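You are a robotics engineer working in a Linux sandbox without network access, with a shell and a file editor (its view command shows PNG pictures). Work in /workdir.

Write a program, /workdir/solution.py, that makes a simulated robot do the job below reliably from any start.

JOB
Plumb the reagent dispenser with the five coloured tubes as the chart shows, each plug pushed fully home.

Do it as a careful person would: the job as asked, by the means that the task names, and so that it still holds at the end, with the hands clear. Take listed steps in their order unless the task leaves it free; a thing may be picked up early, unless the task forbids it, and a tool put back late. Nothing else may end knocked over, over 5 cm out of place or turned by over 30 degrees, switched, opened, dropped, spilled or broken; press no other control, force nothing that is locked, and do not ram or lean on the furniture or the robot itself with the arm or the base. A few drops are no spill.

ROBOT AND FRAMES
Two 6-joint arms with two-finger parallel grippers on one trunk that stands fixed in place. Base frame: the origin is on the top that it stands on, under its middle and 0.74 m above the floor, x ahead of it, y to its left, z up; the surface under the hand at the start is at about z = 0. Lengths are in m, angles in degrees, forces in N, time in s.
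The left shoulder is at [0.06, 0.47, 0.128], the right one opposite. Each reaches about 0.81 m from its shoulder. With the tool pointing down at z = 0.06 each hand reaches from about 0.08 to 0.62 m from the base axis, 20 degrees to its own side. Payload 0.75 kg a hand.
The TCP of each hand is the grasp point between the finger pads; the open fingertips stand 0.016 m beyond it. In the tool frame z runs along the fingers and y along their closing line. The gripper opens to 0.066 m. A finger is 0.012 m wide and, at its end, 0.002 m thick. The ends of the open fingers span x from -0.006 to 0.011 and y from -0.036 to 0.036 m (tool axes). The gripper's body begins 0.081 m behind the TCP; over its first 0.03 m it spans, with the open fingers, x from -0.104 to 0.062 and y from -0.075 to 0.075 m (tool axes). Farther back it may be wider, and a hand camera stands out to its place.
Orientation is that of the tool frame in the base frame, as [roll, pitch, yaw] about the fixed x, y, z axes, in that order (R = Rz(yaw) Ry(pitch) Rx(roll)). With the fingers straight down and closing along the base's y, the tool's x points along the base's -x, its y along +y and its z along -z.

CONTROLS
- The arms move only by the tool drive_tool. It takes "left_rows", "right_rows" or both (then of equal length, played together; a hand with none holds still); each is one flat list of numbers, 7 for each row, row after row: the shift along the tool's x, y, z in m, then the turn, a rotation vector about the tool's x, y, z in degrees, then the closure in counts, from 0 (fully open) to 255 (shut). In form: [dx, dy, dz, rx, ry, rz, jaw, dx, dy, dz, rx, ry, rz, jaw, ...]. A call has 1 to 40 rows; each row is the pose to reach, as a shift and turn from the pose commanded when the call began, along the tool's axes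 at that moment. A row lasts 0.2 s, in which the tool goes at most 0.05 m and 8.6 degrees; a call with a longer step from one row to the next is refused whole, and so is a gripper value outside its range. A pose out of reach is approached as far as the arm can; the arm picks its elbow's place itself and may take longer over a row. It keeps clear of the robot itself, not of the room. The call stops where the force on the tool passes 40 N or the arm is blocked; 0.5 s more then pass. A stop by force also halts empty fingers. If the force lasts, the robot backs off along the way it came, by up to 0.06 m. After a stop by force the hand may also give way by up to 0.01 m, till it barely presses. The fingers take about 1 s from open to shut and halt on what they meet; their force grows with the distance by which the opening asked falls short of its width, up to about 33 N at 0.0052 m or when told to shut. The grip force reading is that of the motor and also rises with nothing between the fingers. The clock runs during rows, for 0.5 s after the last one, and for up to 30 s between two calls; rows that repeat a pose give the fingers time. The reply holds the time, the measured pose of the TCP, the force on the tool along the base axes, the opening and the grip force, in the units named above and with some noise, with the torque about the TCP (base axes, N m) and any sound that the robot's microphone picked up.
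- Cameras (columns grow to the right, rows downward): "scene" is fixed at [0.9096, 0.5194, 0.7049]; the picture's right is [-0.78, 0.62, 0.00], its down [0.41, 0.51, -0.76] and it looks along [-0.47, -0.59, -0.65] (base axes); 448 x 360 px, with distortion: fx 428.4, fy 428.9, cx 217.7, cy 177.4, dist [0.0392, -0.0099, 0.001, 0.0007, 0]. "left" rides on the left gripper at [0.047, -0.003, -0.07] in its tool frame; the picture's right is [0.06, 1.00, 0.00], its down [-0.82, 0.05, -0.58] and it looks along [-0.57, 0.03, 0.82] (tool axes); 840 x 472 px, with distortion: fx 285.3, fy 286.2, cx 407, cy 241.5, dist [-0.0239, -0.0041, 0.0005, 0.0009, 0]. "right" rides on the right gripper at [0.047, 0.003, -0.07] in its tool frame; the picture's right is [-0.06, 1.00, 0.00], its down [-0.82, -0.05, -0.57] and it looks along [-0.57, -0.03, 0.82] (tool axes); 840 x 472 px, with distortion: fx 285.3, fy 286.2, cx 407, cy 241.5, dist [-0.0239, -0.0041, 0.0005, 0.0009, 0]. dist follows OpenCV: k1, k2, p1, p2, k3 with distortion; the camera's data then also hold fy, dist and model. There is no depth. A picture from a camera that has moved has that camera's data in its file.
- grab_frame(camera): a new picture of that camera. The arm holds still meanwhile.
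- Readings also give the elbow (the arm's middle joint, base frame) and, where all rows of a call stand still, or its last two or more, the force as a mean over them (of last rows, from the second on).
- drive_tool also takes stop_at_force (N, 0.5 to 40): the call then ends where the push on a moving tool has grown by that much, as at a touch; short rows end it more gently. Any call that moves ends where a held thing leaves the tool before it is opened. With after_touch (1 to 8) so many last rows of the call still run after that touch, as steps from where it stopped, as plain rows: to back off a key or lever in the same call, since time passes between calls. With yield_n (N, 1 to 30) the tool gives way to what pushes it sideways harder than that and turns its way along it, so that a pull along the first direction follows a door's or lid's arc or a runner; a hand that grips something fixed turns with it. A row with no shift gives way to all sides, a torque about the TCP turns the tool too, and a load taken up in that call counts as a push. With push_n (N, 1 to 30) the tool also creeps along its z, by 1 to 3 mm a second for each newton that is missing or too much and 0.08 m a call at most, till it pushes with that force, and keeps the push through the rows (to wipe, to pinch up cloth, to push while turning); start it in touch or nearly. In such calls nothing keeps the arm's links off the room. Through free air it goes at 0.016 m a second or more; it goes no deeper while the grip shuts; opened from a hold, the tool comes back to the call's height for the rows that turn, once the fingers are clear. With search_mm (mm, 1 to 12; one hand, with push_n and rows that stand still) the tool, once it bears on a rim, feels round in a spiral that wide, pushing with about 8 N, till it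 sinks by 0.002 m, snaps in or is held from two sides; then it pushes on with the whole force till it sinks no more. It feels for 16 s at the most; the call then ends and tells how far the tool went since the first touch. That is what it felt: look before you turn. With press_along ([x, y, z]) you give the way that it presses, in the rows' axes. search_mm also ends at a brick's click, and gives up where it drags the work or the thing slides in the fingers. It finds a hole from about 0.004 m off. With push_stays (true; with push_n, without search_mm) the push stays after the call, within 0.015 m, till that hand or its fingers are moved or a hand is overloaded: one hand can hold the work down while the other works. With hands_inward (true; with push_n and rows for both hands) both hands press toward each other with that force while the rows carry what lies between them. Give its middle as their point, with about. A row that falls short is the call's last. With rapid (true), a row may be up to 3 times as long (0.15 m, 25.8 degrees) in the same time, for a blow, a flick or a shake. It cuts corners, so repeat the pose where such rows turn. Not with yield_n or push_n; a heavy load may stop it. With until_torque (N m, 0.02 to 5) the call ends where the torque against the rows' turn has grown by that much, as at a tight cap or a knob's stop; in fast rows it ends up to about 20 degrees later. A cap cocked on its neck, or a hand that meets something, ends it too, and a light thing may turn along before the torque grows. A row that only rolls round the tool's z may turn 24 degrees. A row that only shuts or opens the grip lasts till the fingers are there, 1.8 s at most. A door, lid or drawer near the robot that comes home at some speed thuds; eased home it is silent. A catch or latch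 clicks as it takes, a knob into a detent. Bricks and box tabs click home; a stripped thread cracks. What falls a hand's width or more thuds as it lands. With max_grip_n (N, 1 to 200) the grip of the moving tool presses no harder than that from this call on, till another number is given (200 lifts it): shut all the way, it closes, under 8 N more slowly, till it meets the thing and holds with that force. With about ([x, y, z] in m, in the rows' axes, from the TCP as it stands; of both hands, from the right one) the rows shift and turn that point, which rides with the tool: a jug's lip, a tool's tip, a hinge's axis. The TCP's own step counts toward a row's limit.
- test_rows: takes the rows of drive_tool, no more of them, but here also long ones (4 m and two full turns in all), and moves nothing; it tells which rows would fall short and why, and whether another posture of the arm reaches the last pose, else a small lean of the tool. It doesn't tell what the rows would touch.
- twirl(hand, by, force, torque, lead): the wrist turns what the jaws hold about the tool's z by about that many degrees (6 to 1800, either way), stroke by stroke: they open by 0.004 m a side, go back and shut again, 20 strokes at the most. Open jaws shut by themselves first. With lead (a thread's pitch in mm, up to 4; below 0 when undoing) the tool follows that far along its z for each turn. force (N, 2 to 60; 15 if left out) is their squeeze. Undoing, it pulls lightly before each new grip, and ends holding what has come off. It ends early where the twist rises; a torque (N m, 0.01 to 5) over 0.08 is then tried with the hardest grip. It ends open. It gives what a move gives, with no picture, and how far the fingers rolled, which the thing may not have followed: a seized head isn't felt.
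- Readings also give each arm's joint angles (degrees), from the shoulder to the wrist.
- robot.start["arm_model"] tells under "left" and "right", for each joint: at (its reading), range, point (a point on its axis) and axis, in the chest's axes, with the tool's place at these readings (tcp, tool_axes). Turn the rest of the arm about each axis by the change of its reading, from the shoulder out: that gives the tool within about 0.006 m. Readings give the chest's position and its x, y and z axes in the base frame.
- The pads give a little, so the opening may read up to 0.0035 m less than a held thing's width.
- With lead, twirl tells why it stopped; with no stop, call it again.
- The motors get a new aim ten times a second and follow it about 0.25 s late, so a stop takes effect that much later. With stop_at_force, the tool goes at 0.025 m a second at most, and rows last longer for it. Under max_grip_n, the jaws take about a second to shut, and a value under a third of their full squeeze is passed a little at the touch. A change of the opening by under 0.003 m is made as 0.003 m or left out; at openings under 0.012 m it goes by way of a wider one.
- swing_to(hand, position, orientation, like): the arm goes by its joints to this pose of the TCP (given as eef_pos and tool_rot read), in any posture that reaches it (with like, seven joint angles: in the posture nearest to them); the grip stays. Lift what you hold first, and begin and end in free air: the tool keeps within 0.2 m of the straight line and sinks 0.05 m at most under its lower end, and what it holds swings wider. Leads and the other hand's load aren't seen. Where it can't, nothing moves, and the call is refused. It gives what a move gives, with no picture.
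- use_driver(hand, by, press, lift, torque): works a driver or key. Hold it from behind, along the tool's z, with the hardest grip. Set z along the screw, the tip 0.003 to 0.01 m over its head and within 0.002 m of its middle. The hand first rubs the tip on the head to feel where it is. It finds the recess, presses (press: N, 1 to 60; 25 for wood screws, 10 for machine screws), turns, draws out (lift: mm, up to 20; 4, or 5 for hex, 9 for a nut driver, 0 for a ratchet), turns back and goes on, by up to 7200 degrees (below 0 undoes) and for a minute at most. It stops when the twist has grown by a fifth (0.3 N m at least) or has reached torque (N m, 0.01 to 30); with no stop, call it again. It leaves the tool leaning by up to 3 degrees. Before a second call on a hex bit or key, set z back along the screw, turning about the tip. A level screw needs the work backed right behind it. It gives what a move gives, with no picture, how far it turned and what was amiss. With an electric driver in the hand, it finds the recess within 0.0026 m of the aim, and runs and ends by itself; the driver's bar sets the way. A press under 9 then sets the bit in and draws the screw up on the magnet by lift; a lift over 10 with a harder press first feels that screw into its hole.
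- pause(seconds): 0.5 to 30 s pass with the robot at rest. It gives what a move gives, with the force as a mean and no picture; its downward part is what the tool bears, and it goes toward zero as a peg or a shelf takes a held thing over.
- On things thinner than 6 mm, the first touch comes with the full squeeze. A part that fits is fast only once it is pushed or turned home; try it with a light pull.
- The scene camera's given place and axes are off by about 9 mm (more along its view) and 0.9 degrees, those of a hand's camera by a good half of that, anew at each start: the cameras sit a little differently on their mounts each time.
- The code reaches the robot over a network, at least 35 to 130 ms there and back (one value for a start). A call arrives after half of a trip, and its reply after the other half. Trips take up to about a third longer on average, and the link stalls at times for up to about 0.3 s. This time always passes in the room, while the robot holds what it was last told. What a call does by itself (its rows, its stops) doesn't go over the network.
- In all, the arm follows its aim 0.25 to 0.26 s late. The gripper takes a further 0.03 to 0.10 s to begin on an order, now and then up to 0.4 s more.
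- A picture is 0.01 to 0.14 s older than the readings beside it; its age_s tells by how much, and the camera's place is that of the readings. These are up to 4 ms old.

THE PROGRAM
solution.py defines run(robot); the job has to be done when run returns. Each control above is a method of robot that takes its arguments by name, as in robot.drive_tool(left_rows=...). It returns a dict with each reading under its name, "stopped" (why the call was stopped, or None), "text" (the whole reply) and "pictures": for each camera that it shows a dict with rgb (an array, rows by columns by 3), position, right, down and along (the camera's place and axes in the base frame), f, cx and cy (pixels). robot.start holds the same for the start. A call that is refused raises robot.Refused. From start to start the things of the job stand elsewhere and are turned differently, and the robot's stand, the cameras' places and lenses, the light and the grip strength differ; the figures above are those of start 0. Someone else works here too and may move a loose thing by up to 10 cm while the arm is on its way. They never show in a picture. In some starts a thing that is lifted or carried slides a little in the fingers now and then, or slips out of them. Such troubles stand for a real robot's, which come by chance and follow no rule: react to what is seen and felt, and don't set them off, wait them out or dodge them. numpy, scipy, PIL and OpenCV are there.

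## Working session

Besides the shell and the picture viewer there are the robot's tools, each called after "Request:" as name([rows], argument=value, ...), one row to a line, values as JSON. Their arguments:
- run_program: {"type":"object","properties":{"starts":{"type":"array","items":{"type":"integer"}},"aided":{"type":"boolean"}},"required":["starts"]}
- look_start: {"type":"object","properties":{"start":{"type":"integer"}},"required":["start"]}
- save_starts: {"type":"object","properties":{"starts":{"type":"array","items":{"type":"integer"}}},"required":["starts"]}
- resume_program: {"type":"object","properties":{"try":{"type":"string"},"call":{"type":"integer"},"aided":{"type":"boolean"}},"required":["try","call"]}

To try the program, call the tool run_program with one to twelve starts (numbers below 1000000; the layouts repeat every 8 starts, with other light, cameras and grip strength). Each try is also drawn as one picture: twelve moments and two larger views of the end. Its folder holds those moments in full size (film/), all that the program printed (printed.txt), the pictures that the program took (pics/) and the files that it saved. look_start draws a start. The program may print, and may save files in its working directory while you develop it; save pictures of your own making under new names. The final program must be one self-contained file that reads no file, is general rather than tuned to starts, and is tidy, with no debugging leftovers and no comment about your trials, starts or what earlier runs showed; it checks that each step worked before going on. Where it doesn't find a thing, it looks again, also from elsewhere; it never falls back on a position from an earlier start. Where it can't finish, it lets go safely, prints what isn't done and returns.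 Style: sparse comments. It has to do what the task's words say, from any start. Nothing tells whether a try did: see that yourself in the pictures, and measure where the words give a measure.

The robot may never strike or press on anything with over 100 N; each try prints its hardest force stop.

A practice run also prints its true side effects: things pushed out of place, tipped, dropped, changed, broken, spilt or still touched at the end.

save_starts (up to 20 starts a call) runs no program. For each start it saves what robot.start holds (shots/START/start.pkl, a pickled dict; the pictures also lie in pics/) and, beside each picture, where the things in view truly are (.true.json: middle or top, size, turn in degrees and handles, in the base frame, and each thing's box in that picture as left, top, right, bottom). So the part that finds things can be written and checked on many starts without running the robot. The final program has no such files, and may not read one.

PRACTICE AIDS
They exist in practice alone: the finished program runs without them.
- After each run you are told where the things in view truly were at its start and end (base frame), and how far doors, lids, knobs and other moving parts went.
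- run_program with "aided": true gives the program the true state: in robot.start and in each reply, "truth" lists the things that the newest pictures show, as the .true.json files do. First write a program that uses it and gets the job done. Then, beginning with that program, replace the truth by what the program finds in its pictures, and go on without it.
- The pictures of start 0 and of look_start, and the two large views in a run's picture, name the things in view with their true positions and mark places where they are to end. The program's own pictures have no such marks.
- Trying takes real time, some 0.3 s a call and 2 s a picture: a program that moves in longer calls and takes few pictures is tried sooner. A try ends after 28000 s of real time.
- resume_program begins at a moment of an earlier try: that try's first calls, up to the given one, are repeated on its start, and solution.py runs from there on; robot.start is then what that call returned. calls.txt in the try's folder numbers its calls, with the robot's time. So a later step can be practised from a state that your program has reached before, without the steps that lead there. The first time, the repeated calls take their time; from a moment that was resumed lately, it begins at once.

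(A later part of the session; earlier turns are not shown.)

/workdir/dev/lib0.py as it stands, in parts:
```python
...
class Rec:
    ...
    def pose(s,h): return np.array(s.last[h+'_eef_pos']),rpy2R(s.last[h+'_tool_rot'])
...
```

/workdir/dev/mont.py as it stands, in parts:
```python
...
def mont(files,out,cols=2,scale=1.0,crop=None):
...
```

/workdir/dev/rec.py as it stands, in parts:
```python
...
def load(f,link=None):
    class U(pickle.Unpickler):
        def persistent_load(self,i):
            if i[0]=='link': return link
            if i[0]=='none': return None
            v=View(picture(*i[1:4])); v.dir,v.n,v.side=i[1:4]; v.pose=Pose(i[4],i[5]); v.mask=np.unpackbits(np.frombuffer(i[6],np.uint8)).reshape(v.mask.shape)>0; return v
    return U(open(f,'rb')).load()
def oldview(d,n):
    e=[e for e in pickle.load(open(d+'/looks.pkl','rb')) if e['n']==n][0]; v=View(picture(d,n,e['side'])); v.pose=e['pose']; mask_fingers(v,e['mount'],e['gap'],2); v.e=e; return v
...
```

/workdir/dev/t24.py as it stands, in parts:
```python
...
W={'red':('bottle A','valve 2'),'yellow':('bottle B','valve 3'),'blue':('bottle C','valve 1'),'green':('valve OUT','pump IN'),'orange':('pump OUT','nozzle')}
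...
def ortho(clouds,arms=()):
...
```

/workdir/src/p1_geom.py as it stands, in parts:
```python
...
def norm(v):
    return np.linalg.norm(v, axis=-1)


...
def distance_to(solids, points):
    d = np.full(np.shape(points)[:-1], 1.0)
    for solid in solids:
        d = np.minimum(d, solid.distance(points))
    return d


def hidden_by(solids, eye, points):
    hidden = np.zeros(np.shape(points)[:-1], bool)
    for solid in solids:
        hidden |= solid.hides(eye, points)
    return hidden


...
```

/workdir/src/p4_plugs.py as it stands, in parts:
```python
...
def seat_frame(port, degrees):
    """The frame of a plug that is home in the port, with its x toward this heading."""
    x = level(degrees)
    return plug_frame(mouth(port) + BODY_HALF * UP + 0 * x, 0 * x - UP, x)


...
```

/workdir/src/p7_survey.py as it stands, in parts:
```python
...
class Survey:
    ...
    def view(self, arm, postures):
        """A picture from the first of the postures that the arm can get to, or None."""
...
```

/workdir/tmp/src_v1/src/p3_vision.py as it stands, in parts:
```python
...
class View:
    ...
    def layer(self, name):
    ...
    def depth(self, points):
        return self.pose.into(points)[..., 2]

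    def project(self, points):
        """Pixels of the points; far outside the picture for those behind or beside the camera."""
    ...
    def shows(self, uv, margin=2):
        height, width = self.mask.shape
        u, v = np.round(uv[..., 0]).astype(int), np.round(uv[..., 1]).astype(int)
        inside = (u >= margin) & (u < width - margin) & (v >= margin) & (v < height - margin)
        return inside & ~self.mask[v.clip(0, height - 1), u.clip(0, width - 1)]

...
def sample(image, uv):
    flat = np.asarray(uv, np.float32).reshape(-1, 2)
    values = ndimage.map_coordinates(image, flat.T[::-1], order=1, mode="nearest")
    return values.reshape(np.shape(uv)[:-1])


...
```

```bash
cd /workdir; cat dev/rec.py dev/tl.py dev/pics.py dev/t24.py dev/t25.py dev/t23.py; ls runs; ls runs/029*; cat runs/029_start1/log.txt | head -150
```

```text
"""dev harness: logs looks, saves state at checkpoints"""
from draw import *
import mont,os,traceback,core
D6=np.array([1e3,1e3,1e3,57.3,57.3,57.3])
class Rec:
    calls=0; looks=[]; t0=time.process_time()
def patch(robot,shot=None,calls=0):
    Rec.calls=calls; Rec.looks=[]; Rec.pics=0
    if shot is not None:
        if robot.start.get('pictures'): open('skip','w')
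        z=pickle.load(open(shot,'rb')); pickle.dump(z,open('start.pkl','wb')); robot.start['pictures']=z['pictures']; robot.start['arm_model']=z['arm_model']
    if hasattr(Link,'_call'): return
    Link._call=Link.call; Arm._look=Arm.look
    def call(self,name,**k):
        Rec.calls+=1; Rec.pics+=name=='grab_frame'; return self._call(name,**k)
    def look(self):
        v=self._look(); v.n=Rec.pics; v.side=self.side
        Rec.looks.append(dict(n=Rec.pics,call=Rec.calls,side=self.side,pose=v.pose,mount=self.mount,gap=self.gap,q=self.q,truth=self.link.readings.get('truth'))); pickle.dump(Rec.looks,open('looks.pkl','wb')); return v
    Link.call=call; Arm.look=look
class P(pickle.Pickler):
    def persistent_id(self,o):
        if isinstance(o,Link): return ('link',)
        if isinstance(o,View): return ('view',getattr(o,'dir',os.getcwd()),getattr(o,'n',None),getattr(o,'side',None),o.pose.p.tolist(),o.pose.R.tolist(),np.packbits(o.mask).tobytes()) if hasattr(o,'n') else ('none',)
def save(obj,name=None): P(open(name or f'state{Rec.calls}.pkl','wb')).dump(obj)
def picture(d,n,side):
    fs=sorted((x for x in glob.glob(d+'/pics/*.png') if '/000_' not in x),key=lambda x:int(os.path.basename(x).split('_')[0]))
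    if os.path.exists(d+'/skip'): fs=fs[1:]
    f=fs[n-1][:-4]; assert f.endswith(side),(f,side); j=json.load(open(f+'.json')); j=j.get('camera',j); j['rgb']=cv2.imread(f+'.png')[...,::-1]; return j
def load(f,link=None):
    class U(pickle.Unpickler):
        def persistent_load(self,i):
            if i[0]=='link': return link
            if i[0]=='none': return None
            v=View(picture(*i[1:4])); v.dir,v.n,v.side=i[1:4]; v.pose=Pose(i[4],i[5]); v.mask=np.unpackbits(np.frombuffer(i[6],np.uint8)).reshape(v.mask.shape)>0; return v
    return U(open(f,'rb')).load()
def oldview(d,n):
    e=[e for e in pickle.load(open(d+'/looks.pkl','rb')) if e['n']==n][0]; v=View(picture(d,n,e['side'])); v.pose=e['pose']; mask_fingers(v,e['mount'],e['gap'],2); v.e=e; return v
def crop(v,P,frames=(),half=90,scale=3):
    im=canvas(v,scale)
    for f in frames: dots(im,v,f.out(np.r_[hexagon(BODY_HALF),hexagon(-BODY_HALF),[[0,0,NOSE.z[1]],[0,0,SLEEVE.z[0]]]]),scale=scale)
    u=(v.project(P)*scale).astype(int).clip(0,[im.shape[1],im.shape[0]]); h=half*scale
    return cv2.copyMakeBorder(im,h,h,h,h,0)[u[1]:u[1]+2*h,u[0]:u[0]+2*h].copy()
"""timeline of seated plugs from the truth in an aided run"""
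from spy import *
import sys
def timeline(d):
    F=frame_of(int(d.split('start')[1])); last={}; out=[]
    for e in pickle.load(open(d+'/looks.pkl','rb')):
        for t in e['truth'] or []:
            if not t['name'].endswith('plug'): continue
            p=np.array(t['centre'])-F
            for port in PORTS:
                s=seat_frame(port,0).p
                if norm((p-s)[:2])<.005 and p[2]-s[2]<.008:
                    st='home' if p[2]-s[2]<.0008 else f'up{(p[2]-s[2])*1e3:.0f}'
                    if port in last and last[port][0]=='home' and st!='home': out.append(f"{port} {st} between calls {last[port][1]} and {e['call']}")
                    last[port]=(st,e['call'],t['name'])
        for port,(st,c,name) in list(last.items()):
            ps=[np.array(t['centre'])-F for t in e['truth'] or [] if t['name']==name]
            if len(ps)==2 and min(norm(p-seat_frame(port,0).p) for p in ps)>.01: out.append(f"{port} out between calls {c} and {e['call']}"); del last[port]
    return out
if __name__=='__main__':
    for a in sys.argv[1:]:
        for d in sorted(glob.glob(f'/workdir/runs/{a}*')): print(os.path.basename(d),timeline(d))
import sys,glob,os,mont
d=glob.glob(f'/workdir/runs/{sys.argv[1]}*')[0]
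fs=sorted((x for x in glob.glob(d+'/pics/*.png') if '/000_' not in x),key=lambda x:int(os.path.basename(x).split('_')[0]))
if os.path.exists(d+'/skip'): fs=fs[1:]
import cv2
ims=[]
for n in sys.argv[4:]:
    im=cv2.imread(fs[int(n)-1]); im=im if 'scene' in fs[int(n)-1] else im[::-1,::-1].copy(); cv2.putText(im,n+' '+fs[int(n)-1].split('_')[-1][:-4],(4,24),0,.8,(0,255,255),2); ims.append(im)
mont.mont(ims,'/workdir/tmp/m.png',int(sys.argv[2]),float(sys.argv[3]))
from spy import *
import sys
W={'red':('bottle A','valve 2'),'yellow':('bottle B','valve 3'),'blue':('bottle C','valve 1'),'green':('valve OUT','pump IN'),'orange':('pump OUT','nozzle')}
BGR={'red':(0,0,255),'yellow':(0,200,220),'blue':(255,60,0),'green':(0,160,0),'orange':(0,120,255)}
def ortho(clouds,arms=()):
    im=np.full((2*340,760,3),255,np.uint8)
    def px(p,k): return (int(400+p[1]*1000),int(170+p[0]*1000)) if k==0 else (int(400+p[1]*1000),int(670-p[2]*1000))
    for k in (0,1):
        for b in (PLATE,VALVE,PUMP,RACK,NOZZLE_HEAD): cv2.rectangle(im,px(b.lo,k),px(b.hi,k),(160,160,160),1)
        for port in PORTS: cv2.circle(im,px(mouth(port),k),8,(100,100,100),1)
        for c,P in clouds.items():
            for p in P: cv2.circle(im,px(p,k),2,BGR[c],-1)
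        for C,R in arms:
            for p,r in zip(C,R): cv2.circle(im,px(p,k),int(r*1000),(200,0,200),1)
    return im
if __name__=='__main__':
  ims=[]
  for d,n in (('029_start3',6),('029_start1',6)):
    d='/workdir/runs/'+d; L=pickle.load(open(d+'/looks.pkl','rb')); vs=[oldview(d,e['n']) for e in L[-n:]]; print([v.pose.p.round(2) for v in vs])
    t=time.time(); clouds={}
    for c,(a,b) in W.items():
        ends=[seat_frame(p,0).out(TAIL) for p in (a,b)]; length=.23+.77*abs(PORTS[a][0]-PORTS[b][0])-.07
        clouds[c]=trace_tube(vs,c,ends,length,DISPENSER)
    print(time.time()-t,{c:len(p) for c,p in clouds.items()}); ims.append(ortho(clouds))
  mont.mont(ims,'/workdir/tmp/m.png',2,1)
from spy import *
j=off('029_start3',366); L,R=j.arms
q=L.nominal.solve(Pose((0.36,0.44,0.26),ry(170))); p=dense(j.room.route({L:q}),8)
T=L.chain.tool(p[:,0])
for k in range(0,len(p),2): print(T.p[k].round(3),T.R[k,:,2].round(2),T.R[k,:,1].round(2),p[k,0].round())
from spy import *
import sys
COL={'bottle A':'red','valve 2':'red','bottle B':'yellow','valve 3':'yellow','bottle C':'blue','valve 1':'blue','valve OUT':'green','pump IN':'green','pump OUT':'orange','nozzle':'orange'}
for d,ns in (('029_start3',list(range(140,146))+list(range(196,205))+list(range(258,266))),('029_start1',range(0,0))):
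    d='/workdir/runs/'+d; L=pickle.load(open(d+'/looks.pkl','rb')); F=frame_of(int(d.split('start')[1]))
    for e in L:
        if e['n'] not in ns: continue
        v=oldview(d,e['n']); row=[]
        for port,c in COL.items():
            s=seat_frame(port,0).p
            if not v.shows(v.project(s),8) or norm(s-v.pose.p)>.36 or hidden_by(DISPENSER,v.pose.p,s[None])[0]: continue
            t=[np.array(t['centre'])-F for t in e['truth'] if t['name']==c+' plug']; t=[p for p in t if norm(p-s)<.01]
            f=sight_port(v,port,COL,[]); h=standing_height(v.at(f.frame),port,c)
            el=90-angle(v.pose.p-s,UP)
            row.append(f"{port[0]}{port.split()[-1][:2]} d{norm(s-v.pose.p)*100:.0f} e{el:.0f} {round((t[0][2]-s[2])*1e3,1) if t else '-'}:{h and round(h*1e3,1)}")
        print(e['n'],' | '.join(row))
002_start2
003_start9
004_start1
004_start9
005_start9
007_start2
007_start7
007_start9
008_start1
009_start1
010_start1
011_start1
012_start1
013_start1
014_start1
015_start1
016_start1
017_start1
017_start3
018_start3
019_start3
020_start3
021_start3
022_start3
023_start3
024_start3
024_start8
025_start3
025_start8
026_start3
027_start3
028_start3
029_start1
029_start3
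runs/029_start1:
calls.txt
film
film.png
log.txt
looks.pkl
m.png
pics
printed.txt
read102.pkl
read120.pkl
read135.pkl
read149.pkl
read160.pkl
read178.pkl
read192.pkl
read208.pkl
read219.pkl
read237.pkl
read250.pkl
read266.pkl
read277.pkl
read294.pkl
read307.pkl
read31.pkl
read338.pkl
read42.pkl
read59.pkl
read73.pkl
read92.pkl
solution.py
start.pkl
state102.pkl
state120.pkl
state135.pkl
state149.pkl
state160.pkl
state178.pkl
state192.pkl
state208.pkl
state219.pkl
state237.pkl
state250.pkl
state266.pkl
state277.pkl
state294.pkl
state307.pkl
state31.pkl
state338.pkl
state42.pkl
state59.pkl
state73.pkl
state92.pkl

runs/029_start3:
calls.txt
film
film.png
log.txt
looks.pkl
m.png
pics
printed.txt
read107.pkl
read125.pkl
read142.pkl
read158.pkl
read169.pkl
read188.pkl
read201.pkl
read217.pkl
read227.pkl
read245.pkl
read259.pkl
read274.pkl
read280.pkl
read29.pkl
read296.pkl
read312.pkl
read330.pkl
read333.pkl
read352.pkl
read366.pkl
read391.pkl
read399.pkl
read40.pkl
read427.pkl
read434.pkl
read444.pkl
read456.pkl
read468.pkl
read471.pkl
read488.pkl
read505.pkl
read520.pkl
read550.pkl
read560.pkl
read578.pkl
read595.pkl
read607.pkl
read608.pkl
read625.pkl
read628.pkl
read63.pkl
read645.pkl
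read658.pkl
read682.pkl
read686.pkl
read705.pkl
read723.pkl
read761.pkl
read771.pkl
read780.pkl
read786.pkl
read79.pkl
read796.pkl
read820.pkl
read822.pkl
read840.pkl
read860.pkl
read880.pkl
read891.pkl
read899.pkl
read908.pkl
read925.pkl
read941.pkl
read944.pkl
read961.pkl
read97.pkl
read975.pkl
solution.py
start.pkl
state107.pkl
state125.pkl
state142.pkl
state158.pkl
state169.pkl
state188.pkl
state201.pkl
state217.pkl
state227.pkl
state245.pkl
state259.pkl
state274.pkl
state280.pkl
state29.pkl
state296.pkl
state312.pkl
state330.pkl
state333.pkl
state352.pkl
state366.pkl
state391.pkl
state399.pkl
state40.pkl
state427.pkl
state434.pkl
state444.pkl
state456.pkl
state468.pkl
state471.pkl
state488.pkl
state505.pkl
state520.pkl
state550.pkl
state560.pkl
state578.pkl
state595.pkl
state607.pkl
state608.pkl
state625.pkl
state628.pkl
state63.pkl
state645.pkl
state658.pkl
state682.pkl
state686.pkl
state705.pkl
state723.pkl
state761.pkl
state771.pkl
state780.pkl
state786.pkl
state79.pkl
state796.pkl
state820.pkl
state822.pkl
state840.pkl
state860.pkl
state880.pkl
state891.pkl
state899.pkl
state908.pkl
state925.pkl
state941.pkl
state944.pkl
state961.pkl
state97.pkl
state975.pkl

## call 31 t=70 cpu=29 orange seated [] held [] unsure [] 
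 follow 14 [-4.4 -0.8 -0.4  2.8  2.   1.7] tilt 90
 follow 15 [0.1 0.3 0.1 0.1 0.1 0.3] tilt 90
 held r 16 gap 0.0148 pad [ 0.6 -0.2 -1.8] lean 53.6 chg [ 0.7  0.2  0.9 -1.   0.7 -0.4]

## call 42 t=90 cpu=30 orange seated [] held ['r'] unsure [] 
 hanging want [0.11 0.18 0.07] at [0.127 0.18  0.05 ] held r [0.035 0.21  0.315] [-0.93  0.36  0.01] tilt 36 cost 2.3
 follow 19 [  0.8   3.8   3.5 -12.9   4.7  -9.4] tilt 24
 follow 20 [  0.7   4.    4.   -5.4   8.1 -13.6] tilt 14
 held l 21 gap 0.0143 pad [-1.5  0.2 -0.5] lean 50.8 chg [ 1.2 -0.2 -1.5 -7.7 -2.1 -6.9]
 held r 22 gap 0.0148 pad [ 0.  -0.3 -1.7] lean 52.0 chg [ 0.2  0.1 -0.5  0.1 -1.6  0.2]

## call 59 t=119 cpu=36 orange seated [] held ['l', 'r'] unsure [] 
 held l 23 gap 0.0143 pad [-1.2  0.1 -0.6] lean 50.2 chg [-0.1  0.1  0.3 -0.4 -0.6  0.1]
 port nozzle hd 39 fix [ 1.   0.   0.1  0.1  0.2 -0.1] 23 0.59 tip [-0.1  1.5  4.2] tilt 0.8
 [1N 10.2 ] [4N 8.5 ] [7N 6.5 ] [8N 5.0 ] [11N 1.0 snap] [0N 1.1 ] home nozzle 24 1.0

## call 73 t=136 cpu=37 orange seated ['nozzle'] held ['r'] unsure [] 
 held r 25 gap 0.0148 pad [-0.3 -0.2 -1.6] lean 51.8 chg [ 0.1 -0.1 -0.3 48.2  0.4 38.1]
 port pump OUT hd -70 fix [ 0.5 -0.7 -0.5 -0.2  0.3  0.3] 34 0.71 tip [-1.8  2.7  1.8] tilt 0.6
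 held r 26 gap 0.0148 pad [-0.7 -0.2 -1.5] lean 51.2 chg [ 0.1 -0.  -0.3  0.4 -0.6  0.1]
 port pump OUT hd -70 fix [ 0.5 -0.5 -0.6 -0.2  0.3  0.3] 38 0.72 tip [-0.5 -0.   2.7] tilt 0.4
 [1N 11.5 ] [4N 8.2 ] [8N 6.1 ] [11N 1.2 snap] [0N 1.2 ] home pump OUT 27 1.2

## call 92 t=162 cpu=37 green seated [] held [] unsure [] 
 follow 28 [-0.8 -0.   0.4 -2.2 -4.3 -0.7] tilt 90
 follow 29 [-0.   0.   0.2  0.   0.2 -0.3] tilt 90
 held l 30 gap 0.0148 pad [ 0.8  0.1 -1.6] lean 54.7 chg [ 0.  -0.1  0.2  0.1  1.9  0.6]

## call 102 t=173 cpu=38 green seated [] held ['l'] unsure [] 
 hanging want [0.11 0.06 0.07] at [0.106 0.063 0.115] held l [0.094 0.005 0.327] [-0.25 -0.87  0.42] tilt 41 cost 0.9
 follow 33 [ 0.9  1.5  0.2  2.2  1.7 -0.2] tilt 41
 follow 34 [ 0.2 -0.6  0.5  1.  -0.4 -0.6] tilt 40
 held l 35 gap 0.0148 pad [ 1.3  0.  -1.9] lean 55.3 chg [-0.1  0.1  0.6  0.6  0.6 -0.4]
 held r 36 gap 0.013 pad [-1.5 -0.2 -1. ] lean 53.6 chg [ 0.1  0.2 -0.1 -2.5  0.6 -1.7]

## call 120 t=200 cpu=44 green seated [] held ['l', 'r'] unsure [] 
 held l 37 gap 0.0148 pad [-0.5  0.2 -1.1] lean 53.1 chg [ 0.4 -0.2 -1.9 -0.4 -2.2 -0.4]
 port pump IN hd -165 fix [ 0.6  0.7  0.2 -0.1  0.5  0. ] 36 0.78 tip [-1.3  0.4  2.2] tilt 1.5
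 [1N 11.1 ] [4N 8.8 ] [7N 6.7 ] [8N 5.5 ] [11N 1.3 snap] [0N 1.4 ] home pump IN 38 0.8

## call 135 t=221 cpu=46 green seated ['pump IN'] held ['r'] unsure [] 
 held r 39 gap 0.013 pad [-1.7 -0.1 -0.9] lean 54.1 chg [ 0.1 -0.2 -0.2  1.3  0.4  0.3]
 port valve OUT hd -54 fix [ 1.  -0.  -0.1 -0.1 -0.   0.2] 42 0.72 tip [-0.9 -0.7  4.4] tilt 0.6
 [1N 11.0 ] [4N 8.7 ] [7N 6.2 ] [8N 1.1 snap] [0N 1.1 ] home valve OUT 40 0.8

## call 149 t=244 cpu=47 yellow seated [] held [] unsure [] 
 follow 41 [-0.4  0.4  0.4  0.9  1.   0. ] tilt 90
 follow 42 [-0.2  0.   0.1 -0.1 -0.1  0.3] tilt 90
 held l 43 gap 0.0148 pad [-0.5  0.1 -1.6] lean 55.8 chg [-0.7 -0.1 -0.9  0.4  2.8 -0. ]

## call 160 t=257 cpu=47 yellow seated [] held ['l'] unsure [] 
 hanging want [ 0.11 -0.12  0.07] at [ 0.121 -0.122  0.045] held l [ 0.051 -0.152  0.44 ] [-0.86 -0.44  0.26] tilt 13 cost 0.5
 follow 46 [-0.4  1.   0.3  0.2 -0.2 -1. ] tilt 13
 follow 47 [-0.2 -0.6  0.9  0.8  0.2  0.7] tilt 13
 held l 48 gap 0.0148 pad [-1.5  0.3 -1.5] lean 51.5 chg [ 0.5 -0.2 -0.7  0.3 -4.3  0.5]
 held r 49 gap 0.013 pad [-2.3 -0.2 -0. ] lean 52.8 chg [ 0.2  0.2 -2.4  0.1 -0.3  0.6]

## call 178 t=285 cpu=54 yellow seated [] held ['l', 'r'] unsure [] 
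 held l 50 gap 0.0148 pad [-1.3  0.1 -1.4] lean 52.8 chg [-0.2  0.1  0.1 -1.1  1.3 -1.8]
 port valve 3 hd -9 fix [ 0.1 -0.2 -0.2  0.1 -0.2 -0.1] 53 0.83 tip [-0.5 -0.4  2.4] tilt 1.5
 [1N 10.7 ] [4N 8.7 ] [7N 6.2 ] [8N 1.3 snap] [0N 1.4 ] home valve 3 51 0.7

## call 192 t=304 cpu=55 yellow seated ['valve 3'] held ['r'] unsure [] 
 held r 52 gap 0.013 pad [-2.8 -0.4 -0.1] lean 53.0 chg [ 0.3  0.2 -0.3 -1.6  0.3 -1.2]
 port bottle B hd -55 fix [2.4 0.4 0.2 0.  0.1 0. ] 52 0.76 tip [-2.  -2.4  4.9] tilt 0.3
 [1N 9.3 ] [4N 7.4 ] [8N 4.4 ] [11N 0.4 snap] [0N 0.6 ] home bottle B 53 1.2

## call 208 t=330 cpu=56 blue seated [] held [] unsure [] 
 follow 54 [-0.9 -0.1 -0.   5.3  1.1  1.9] tilt 90
 follow 55 [-0.1 -0.1  0.1 -0.1 -0.4  0.3] tilt 90
 held l 56 gap 0.0148 pad [-0.3  0.1 -1.6] lean 53.6 chg [ 0.3 -0.1  0.1  0.4  0.8  0.7]

## call 219 t=340 cpu=56 blue seated [] held ['l'] unsure [] 
 hanging want [ 0.17 -0.12  0.13] at [ 0.156 -0.121  0.154] held l [ 0.11  -0.154  0.39 ] [-0.85 -0.47  0.23] tilt 8 cost 1.0
 follow 59 [ -0.7  -0.5  -0.   -4.1   0.6 -18.4] tilt 10
 follow 60 [ -0.5   0.2   0.   -8.9  -4.5 -58.2] tilt 10
 held l 61 gap 0.0148 pad [-0.4  0.3 -1.5] lean 52.0 chg [ 0.  -0.1 -0.1  0.8 -1.6  0.5]
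 held r 62 gap 0.013 pad [-0.1 -0.1 -0.7] lean 53.6 chg [-0.7  0.1  0.2 -3.1  0.5 -3.4]

## call 237 t=372 cpu=63 blue seated [] held ['l', 'r'] unsure [] 
 held l 63 gap 0.0148 pad [-1.2  0.1 -1.2] lean 51.0 chg [ 0.2  0.1 -0.8 -1.6 -1.  -2.2]
 port valve 1 hd 35 fix [ 0.2 -0.5  0.2  0.1 -0.5 -0.1] 51 0.78 tip [-0.7  0.4  4.2] tilt 0.6
 [1N 11.5 ] [4N 8.0 ] [8N 5.4 ] [11N 1.2 snap] [0N 1.3 ] home valve 1 64 0.8

## call 250 t=394 cpu=65 blue seated ['valve 1'] held ['r'] unsure [] 
 held r 65 gap 0.013 pad [ 0.3 -0.1 -0.8] lean 54.4 chg [-0.1 -0.   0.5 -1.   0.9 -0.3]
 port bottle C hd -156 fix [ 1.2 -2.  -1.6  0.2 -0.2 -0.1] 36 0.53 tip [ 0.9 -2.   3. ] tilt 0.9
 [1N 11.5 ] [4N 9.2 ] [8N 6.4 ] [11N 2.0 snap] [0N 2.1 ] home bottle C 66 1.1

## call 266 t=418 cpu=66 red seated [] held [] unsure [] 
 follow 67 [-3.4 -0.6  0.1  0.4 -0.5  0.3] tilt 90
 follow 68 [0.2 0.1 0.1 0.2 0.4 0.1] tilt 90
 held r 69 gap 0.0148 pad [-0.  -0.1 -5.2] lean 53.9 chg [2.  0.1 2.1 3.4 1.  2. ]

## call 277 t=430 cpu=67 red seated [] held ['r'] unsure [] 
 hanging want [ 0.14 -0.15  0.1 ] at [ 0.131 -0.146  0.092] held r [ 0.115 -0.113  0.517] [-0.42  0.59  0.69] tilt 10 cost 3.0
 follow 72 [-2.1 -3.9 -2.4 -3.9 -1.4  9.3] tilt 5
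 follow 73 [ 0.4 -0.1  0.6 -3.1  1.7  3.9] tilt 5
 held l 74 gap 0.013 pad [-0.8  0.  -1.1] lean 53.6 chg [ 0.  -0.  -1.3  1.4  1.   0.9]
 held r 75 gap 0.0148 pad [ 0.3 -0.2 -5.4] lean 53.3 chg [-0.1  0.1  0.4 47.7 -1.  35.4]

## call 294 t=457 cpu=73 red seated [] held ['l', 'r'] unsure [] 
 held l 76 gap 0.013 pad [-0.8  0.  -1.1] lean 53.1 chg [ 0.   0.  -0.1 47.7 -0.4 35.6]
 port valve 2 hd 0 fix [ 0.1 -0.1  0.2  0.1 -0.4 -0.1] 56 0.82 tip [-1.   0.4  4.3] tilt 0.2
 [1N 10.3 ] [4N 7.3 ] [8N 5.0 ] [11N 1.4 snap] [0N 1.5 ] home valve 2 77 1.1

## call 307 t=476 cpu=74 red seated ['valve 2'] held ['r'] unsure [] 
 held r 78 gap 0.0148 pad [-0.4 -0.2 -4.9] lean 51.8 chg [-0.1  0.  -0.7  0.9 -1.5  1.8]
 port bottle A hd -111 fix [ 3.3 -0.8  1.3  0.9  0.1  0.4] 45 0.65 tip [ 0.5 -0.7  6.6] tilt 2.5
 [1N 8.0 ] [4N 6.9 ] [7N 5.3 ] [8N 4.6 ] [11N 3.9 ] [14N -0.7 snap] [0N -0.9 ] home bottle A 79 0.8

## call 338 t=525 cpu=80 yellow seated ['valve 3', 'bottle B'] held [] unsure ['bottle B'] 
 home bottle B 85 1.6
 [8N 1.4 ] [11N 1.4 ] [14N 1.4 ] [17N 0.9 ] [20N -0.4 ] [23N -0.8 ] [26N -3.2 ] [0N -3.2 ] home bottle B 86 1.1
```

View /workdir/runs/029_start1/film.png

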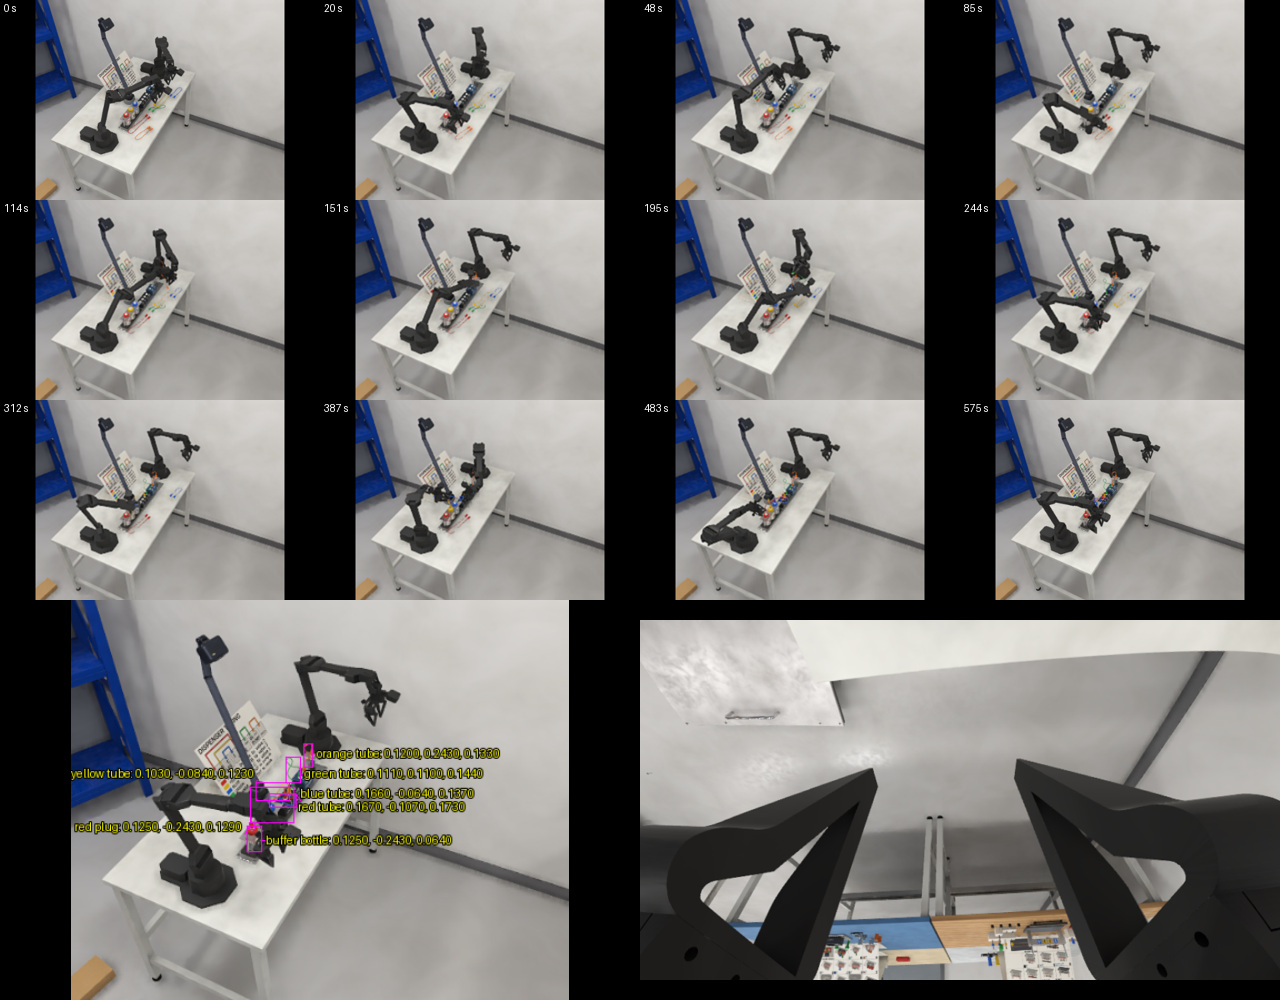

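View /workdir/runs/029_start3/film.png

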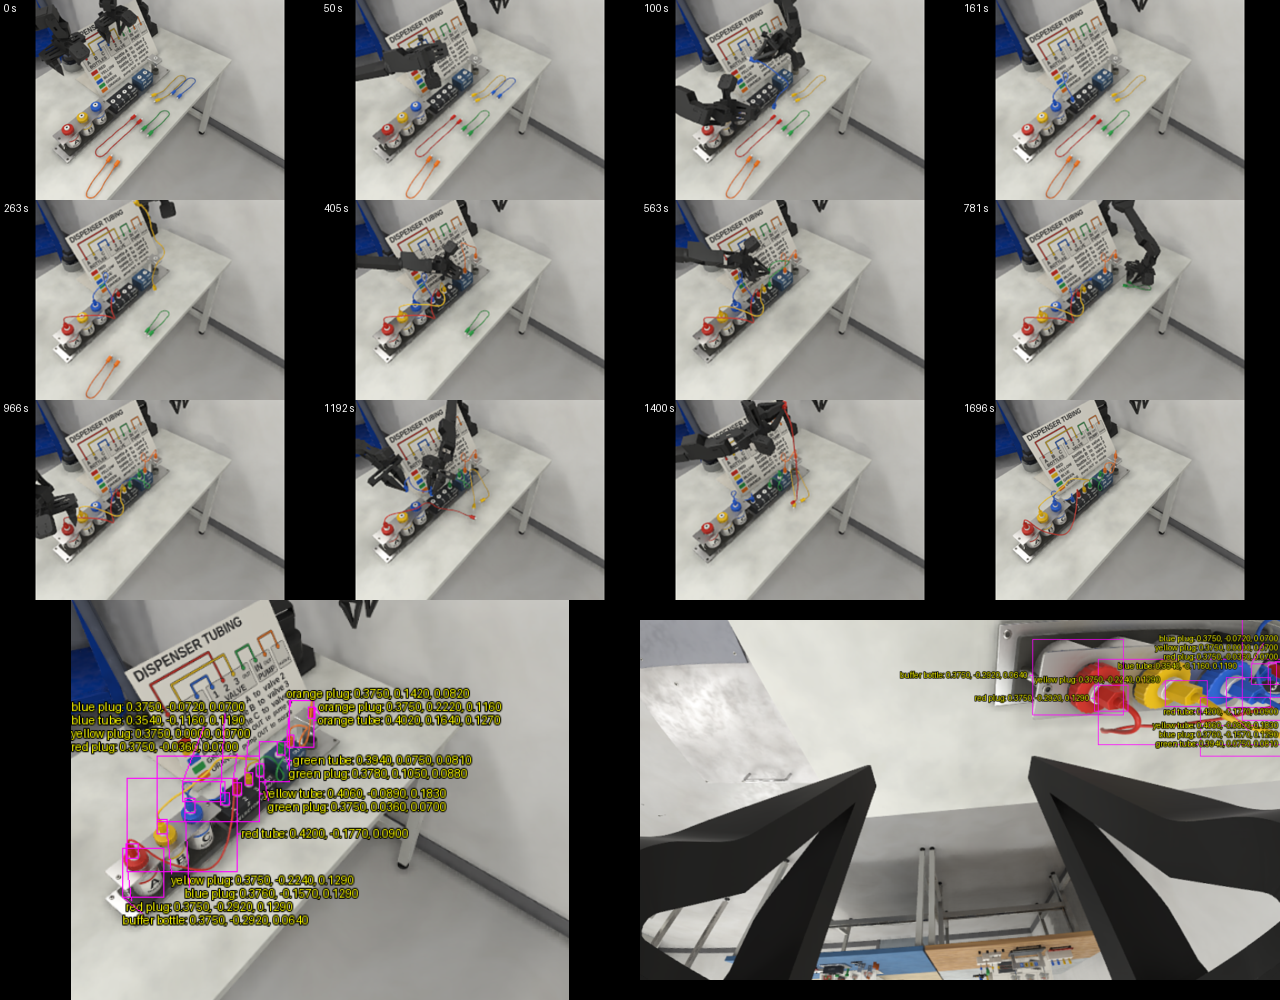

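```bash
cd /workdir; cp -r src tmp/src_v2; sed -n 360,372p runs/029_start3/calls.txt | cut -c1-150; cat > dev/t26.py <<'EOF'
from t24 import *
CELL=.006; CORNER=np.array([-.21,-.45,0]); SHAPE=(71,141,61)
CELLS=CORNER+CELL*np.indices(SHAPE).reshape(3,-1).T
def gap_map(view,colour,th):
    return cv2.distanceTransform((view.layer(colour)<th).astype(np.uint8),cv2.DIST_L2,5)
def carve(P,view,colour,screens,th=.35,slack=2):
    uv=view.project(P); seen=view.shows(uv,4)
    idx=np.nonzero(seen)[0]; seen[idx]=~hidden_by(screens,view.pose.p,P[idx])
    far=sample(gap_map(view,colour,th),uv)>slack+CELL*.8*view.focal[0]/np.maximum(view.depth(P),.02)
    return P[~(seen&far)]
if __name__=='__main__':
  ims=[]
  for d,n in (('029_start3',6),('029_start1',6)):
    d='/workdir/runs/'+d; L=pickle.load(open(d+'/looks.pkl','rb')); vs=[oldview(d,e['n']) for e in L[-n:]]; print([v.pose.p.round(2) for v in vs])
    t=time.time(); clouds={}
    for c,(a,b) in W.items():
        ends=[seat_frame(p,0).out(TAIL) for p in (a,b)]; length=.23+.77*abs(PORTS[a][0]-PORTS[b][0])-.07
        P=CELLS[norm(CELLS-ends[0])+norm(CELLS-ends[1])<length]; P=P[distance_to(DISPENSER[:6],P)>0]; ns=[len(P)]
        for v in vs: P=carve(P,v,c,DISPENSER[1:6]); ns.append(len(P))
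        clouds[c]=P; print(c,ns)
    print(time.time()-t); ims.append(ortho(clouds))
  mont.mont(ims,'/workdir/tmp/m.png',2,1)
EOF
cd dev; python t26.py
```

```text
360 551.7 s drive_tool
361 553.3 s drive_tool
362 554.7 s drive_tool
363 555.9 s drive_tool
364 556.9 s drive_tool
365 558.1 s drive_tool
366 558.1 s grab_frame
367 563.2 s drive_tool
368 565.9 s drive_tool
369 567.1 s drive_tool
370 567.2 s grab_frame
371 568.3 s drive_tool
372 569.1 s drive_tool
[array([ 0.07, -0.27,  0.15]), array([ 0.1 , -0.28,  0.17]), array([-0.08,  0.32,  0.36]), array([0.01, 0.18, 0.33]), array([-0.06, -0.25,  0.31]), array([-0.06, -0.4 ,  0.36])]
red [46193, 31798, 25665, 21869, 21215, 8015, 3994]
yellow [42526, 29483, 23287, 20131, 19131, 8267, 5587]
blue [20387, 14496, 11671, 10615, 10155, 4118, 3466]
green [19106, 8108, 5990, 2511, 1319, 1259, 1226]
orange [21495, 13355, 11028, 2900, 1390, 1382, 1331]
0.8154346942901611
[array([-0.12, -0.27,  0.17]), array([0.07, 0.34, 0.35]), array([0.14, 0.22, 0.3 ]), array([ 0.07, -0.4 ,  0.34]), array([ 0.12, -0.25,  0.31]), array([ 0.06, -0.11,  0.32])]
red [46193, 26985, 12247, 7412, 3593, 3177, 1747]
yellow [42526, 27304, 15493, 8799, 4014, 3635, 1258]
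blue [20387, 13404, 6438, 3934, 2945, 2708, 1188]
green [19106, 8068, 3499, 1763, 1044, 1044, 939]
orange [21495, 14564, 4045, 1546, 744, 744, 744]
0.719801664352417
```

View /workdir/tmp/m.png

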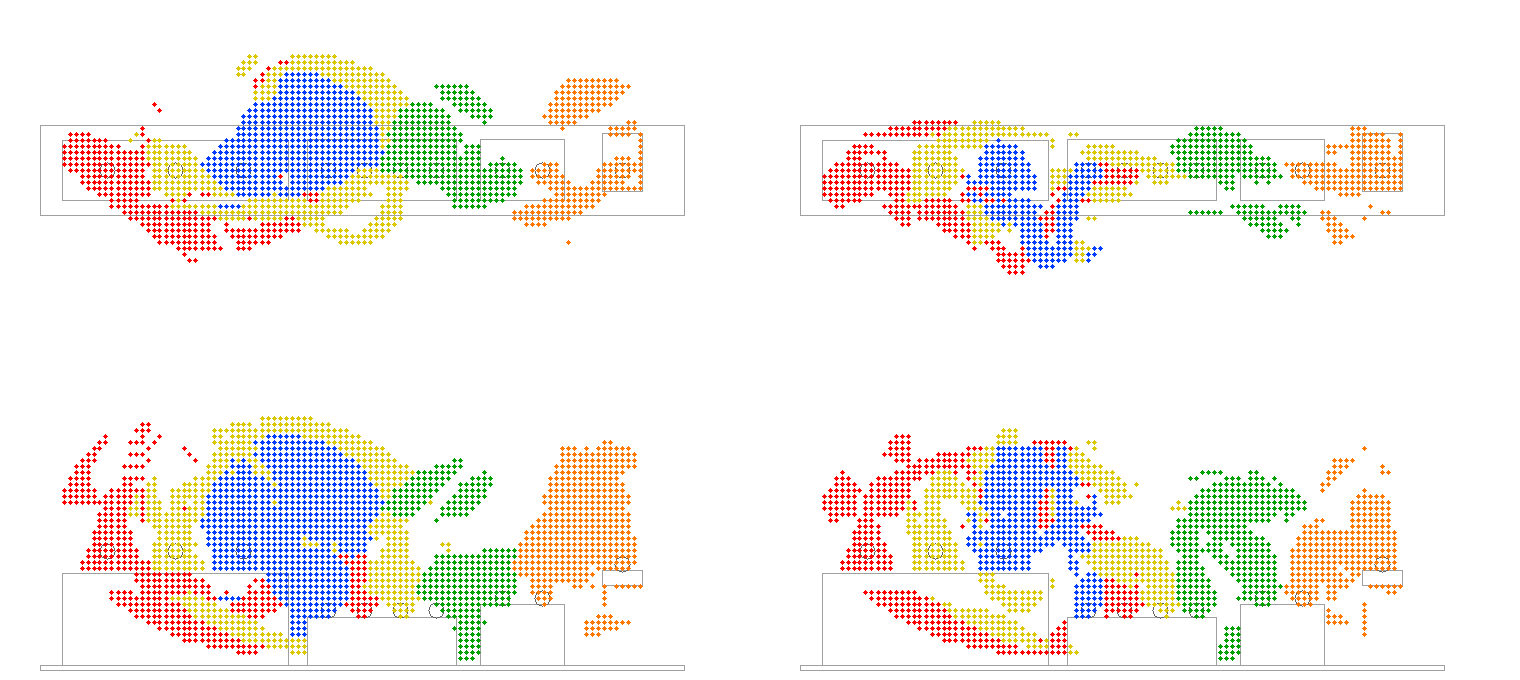

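```bash
cd /workdir/dev; cat > t27.py <<'EOF'
from t26 import *
d='/workdir/runs/029_start1'; L=pickle.load(open(d+'/looks.pkl','rb')); ims=[]
for e in L[-5:-1]:
    v=oldview(d,e['n']); im=(v.rgb[...,::-1].clip(0,1)*255).astype(np.uint8); m=np.full_like(im,255)
    for c in W: m[v.layer(c)>.35]=BGR[c]
    m[v.mask]=128
    ims+=[im[:300],m[:300]]
mont.mont(ims,'/workdir/tmp/m.png',2,.95)
EOF
python t27.py
```

```text
(no output)
```

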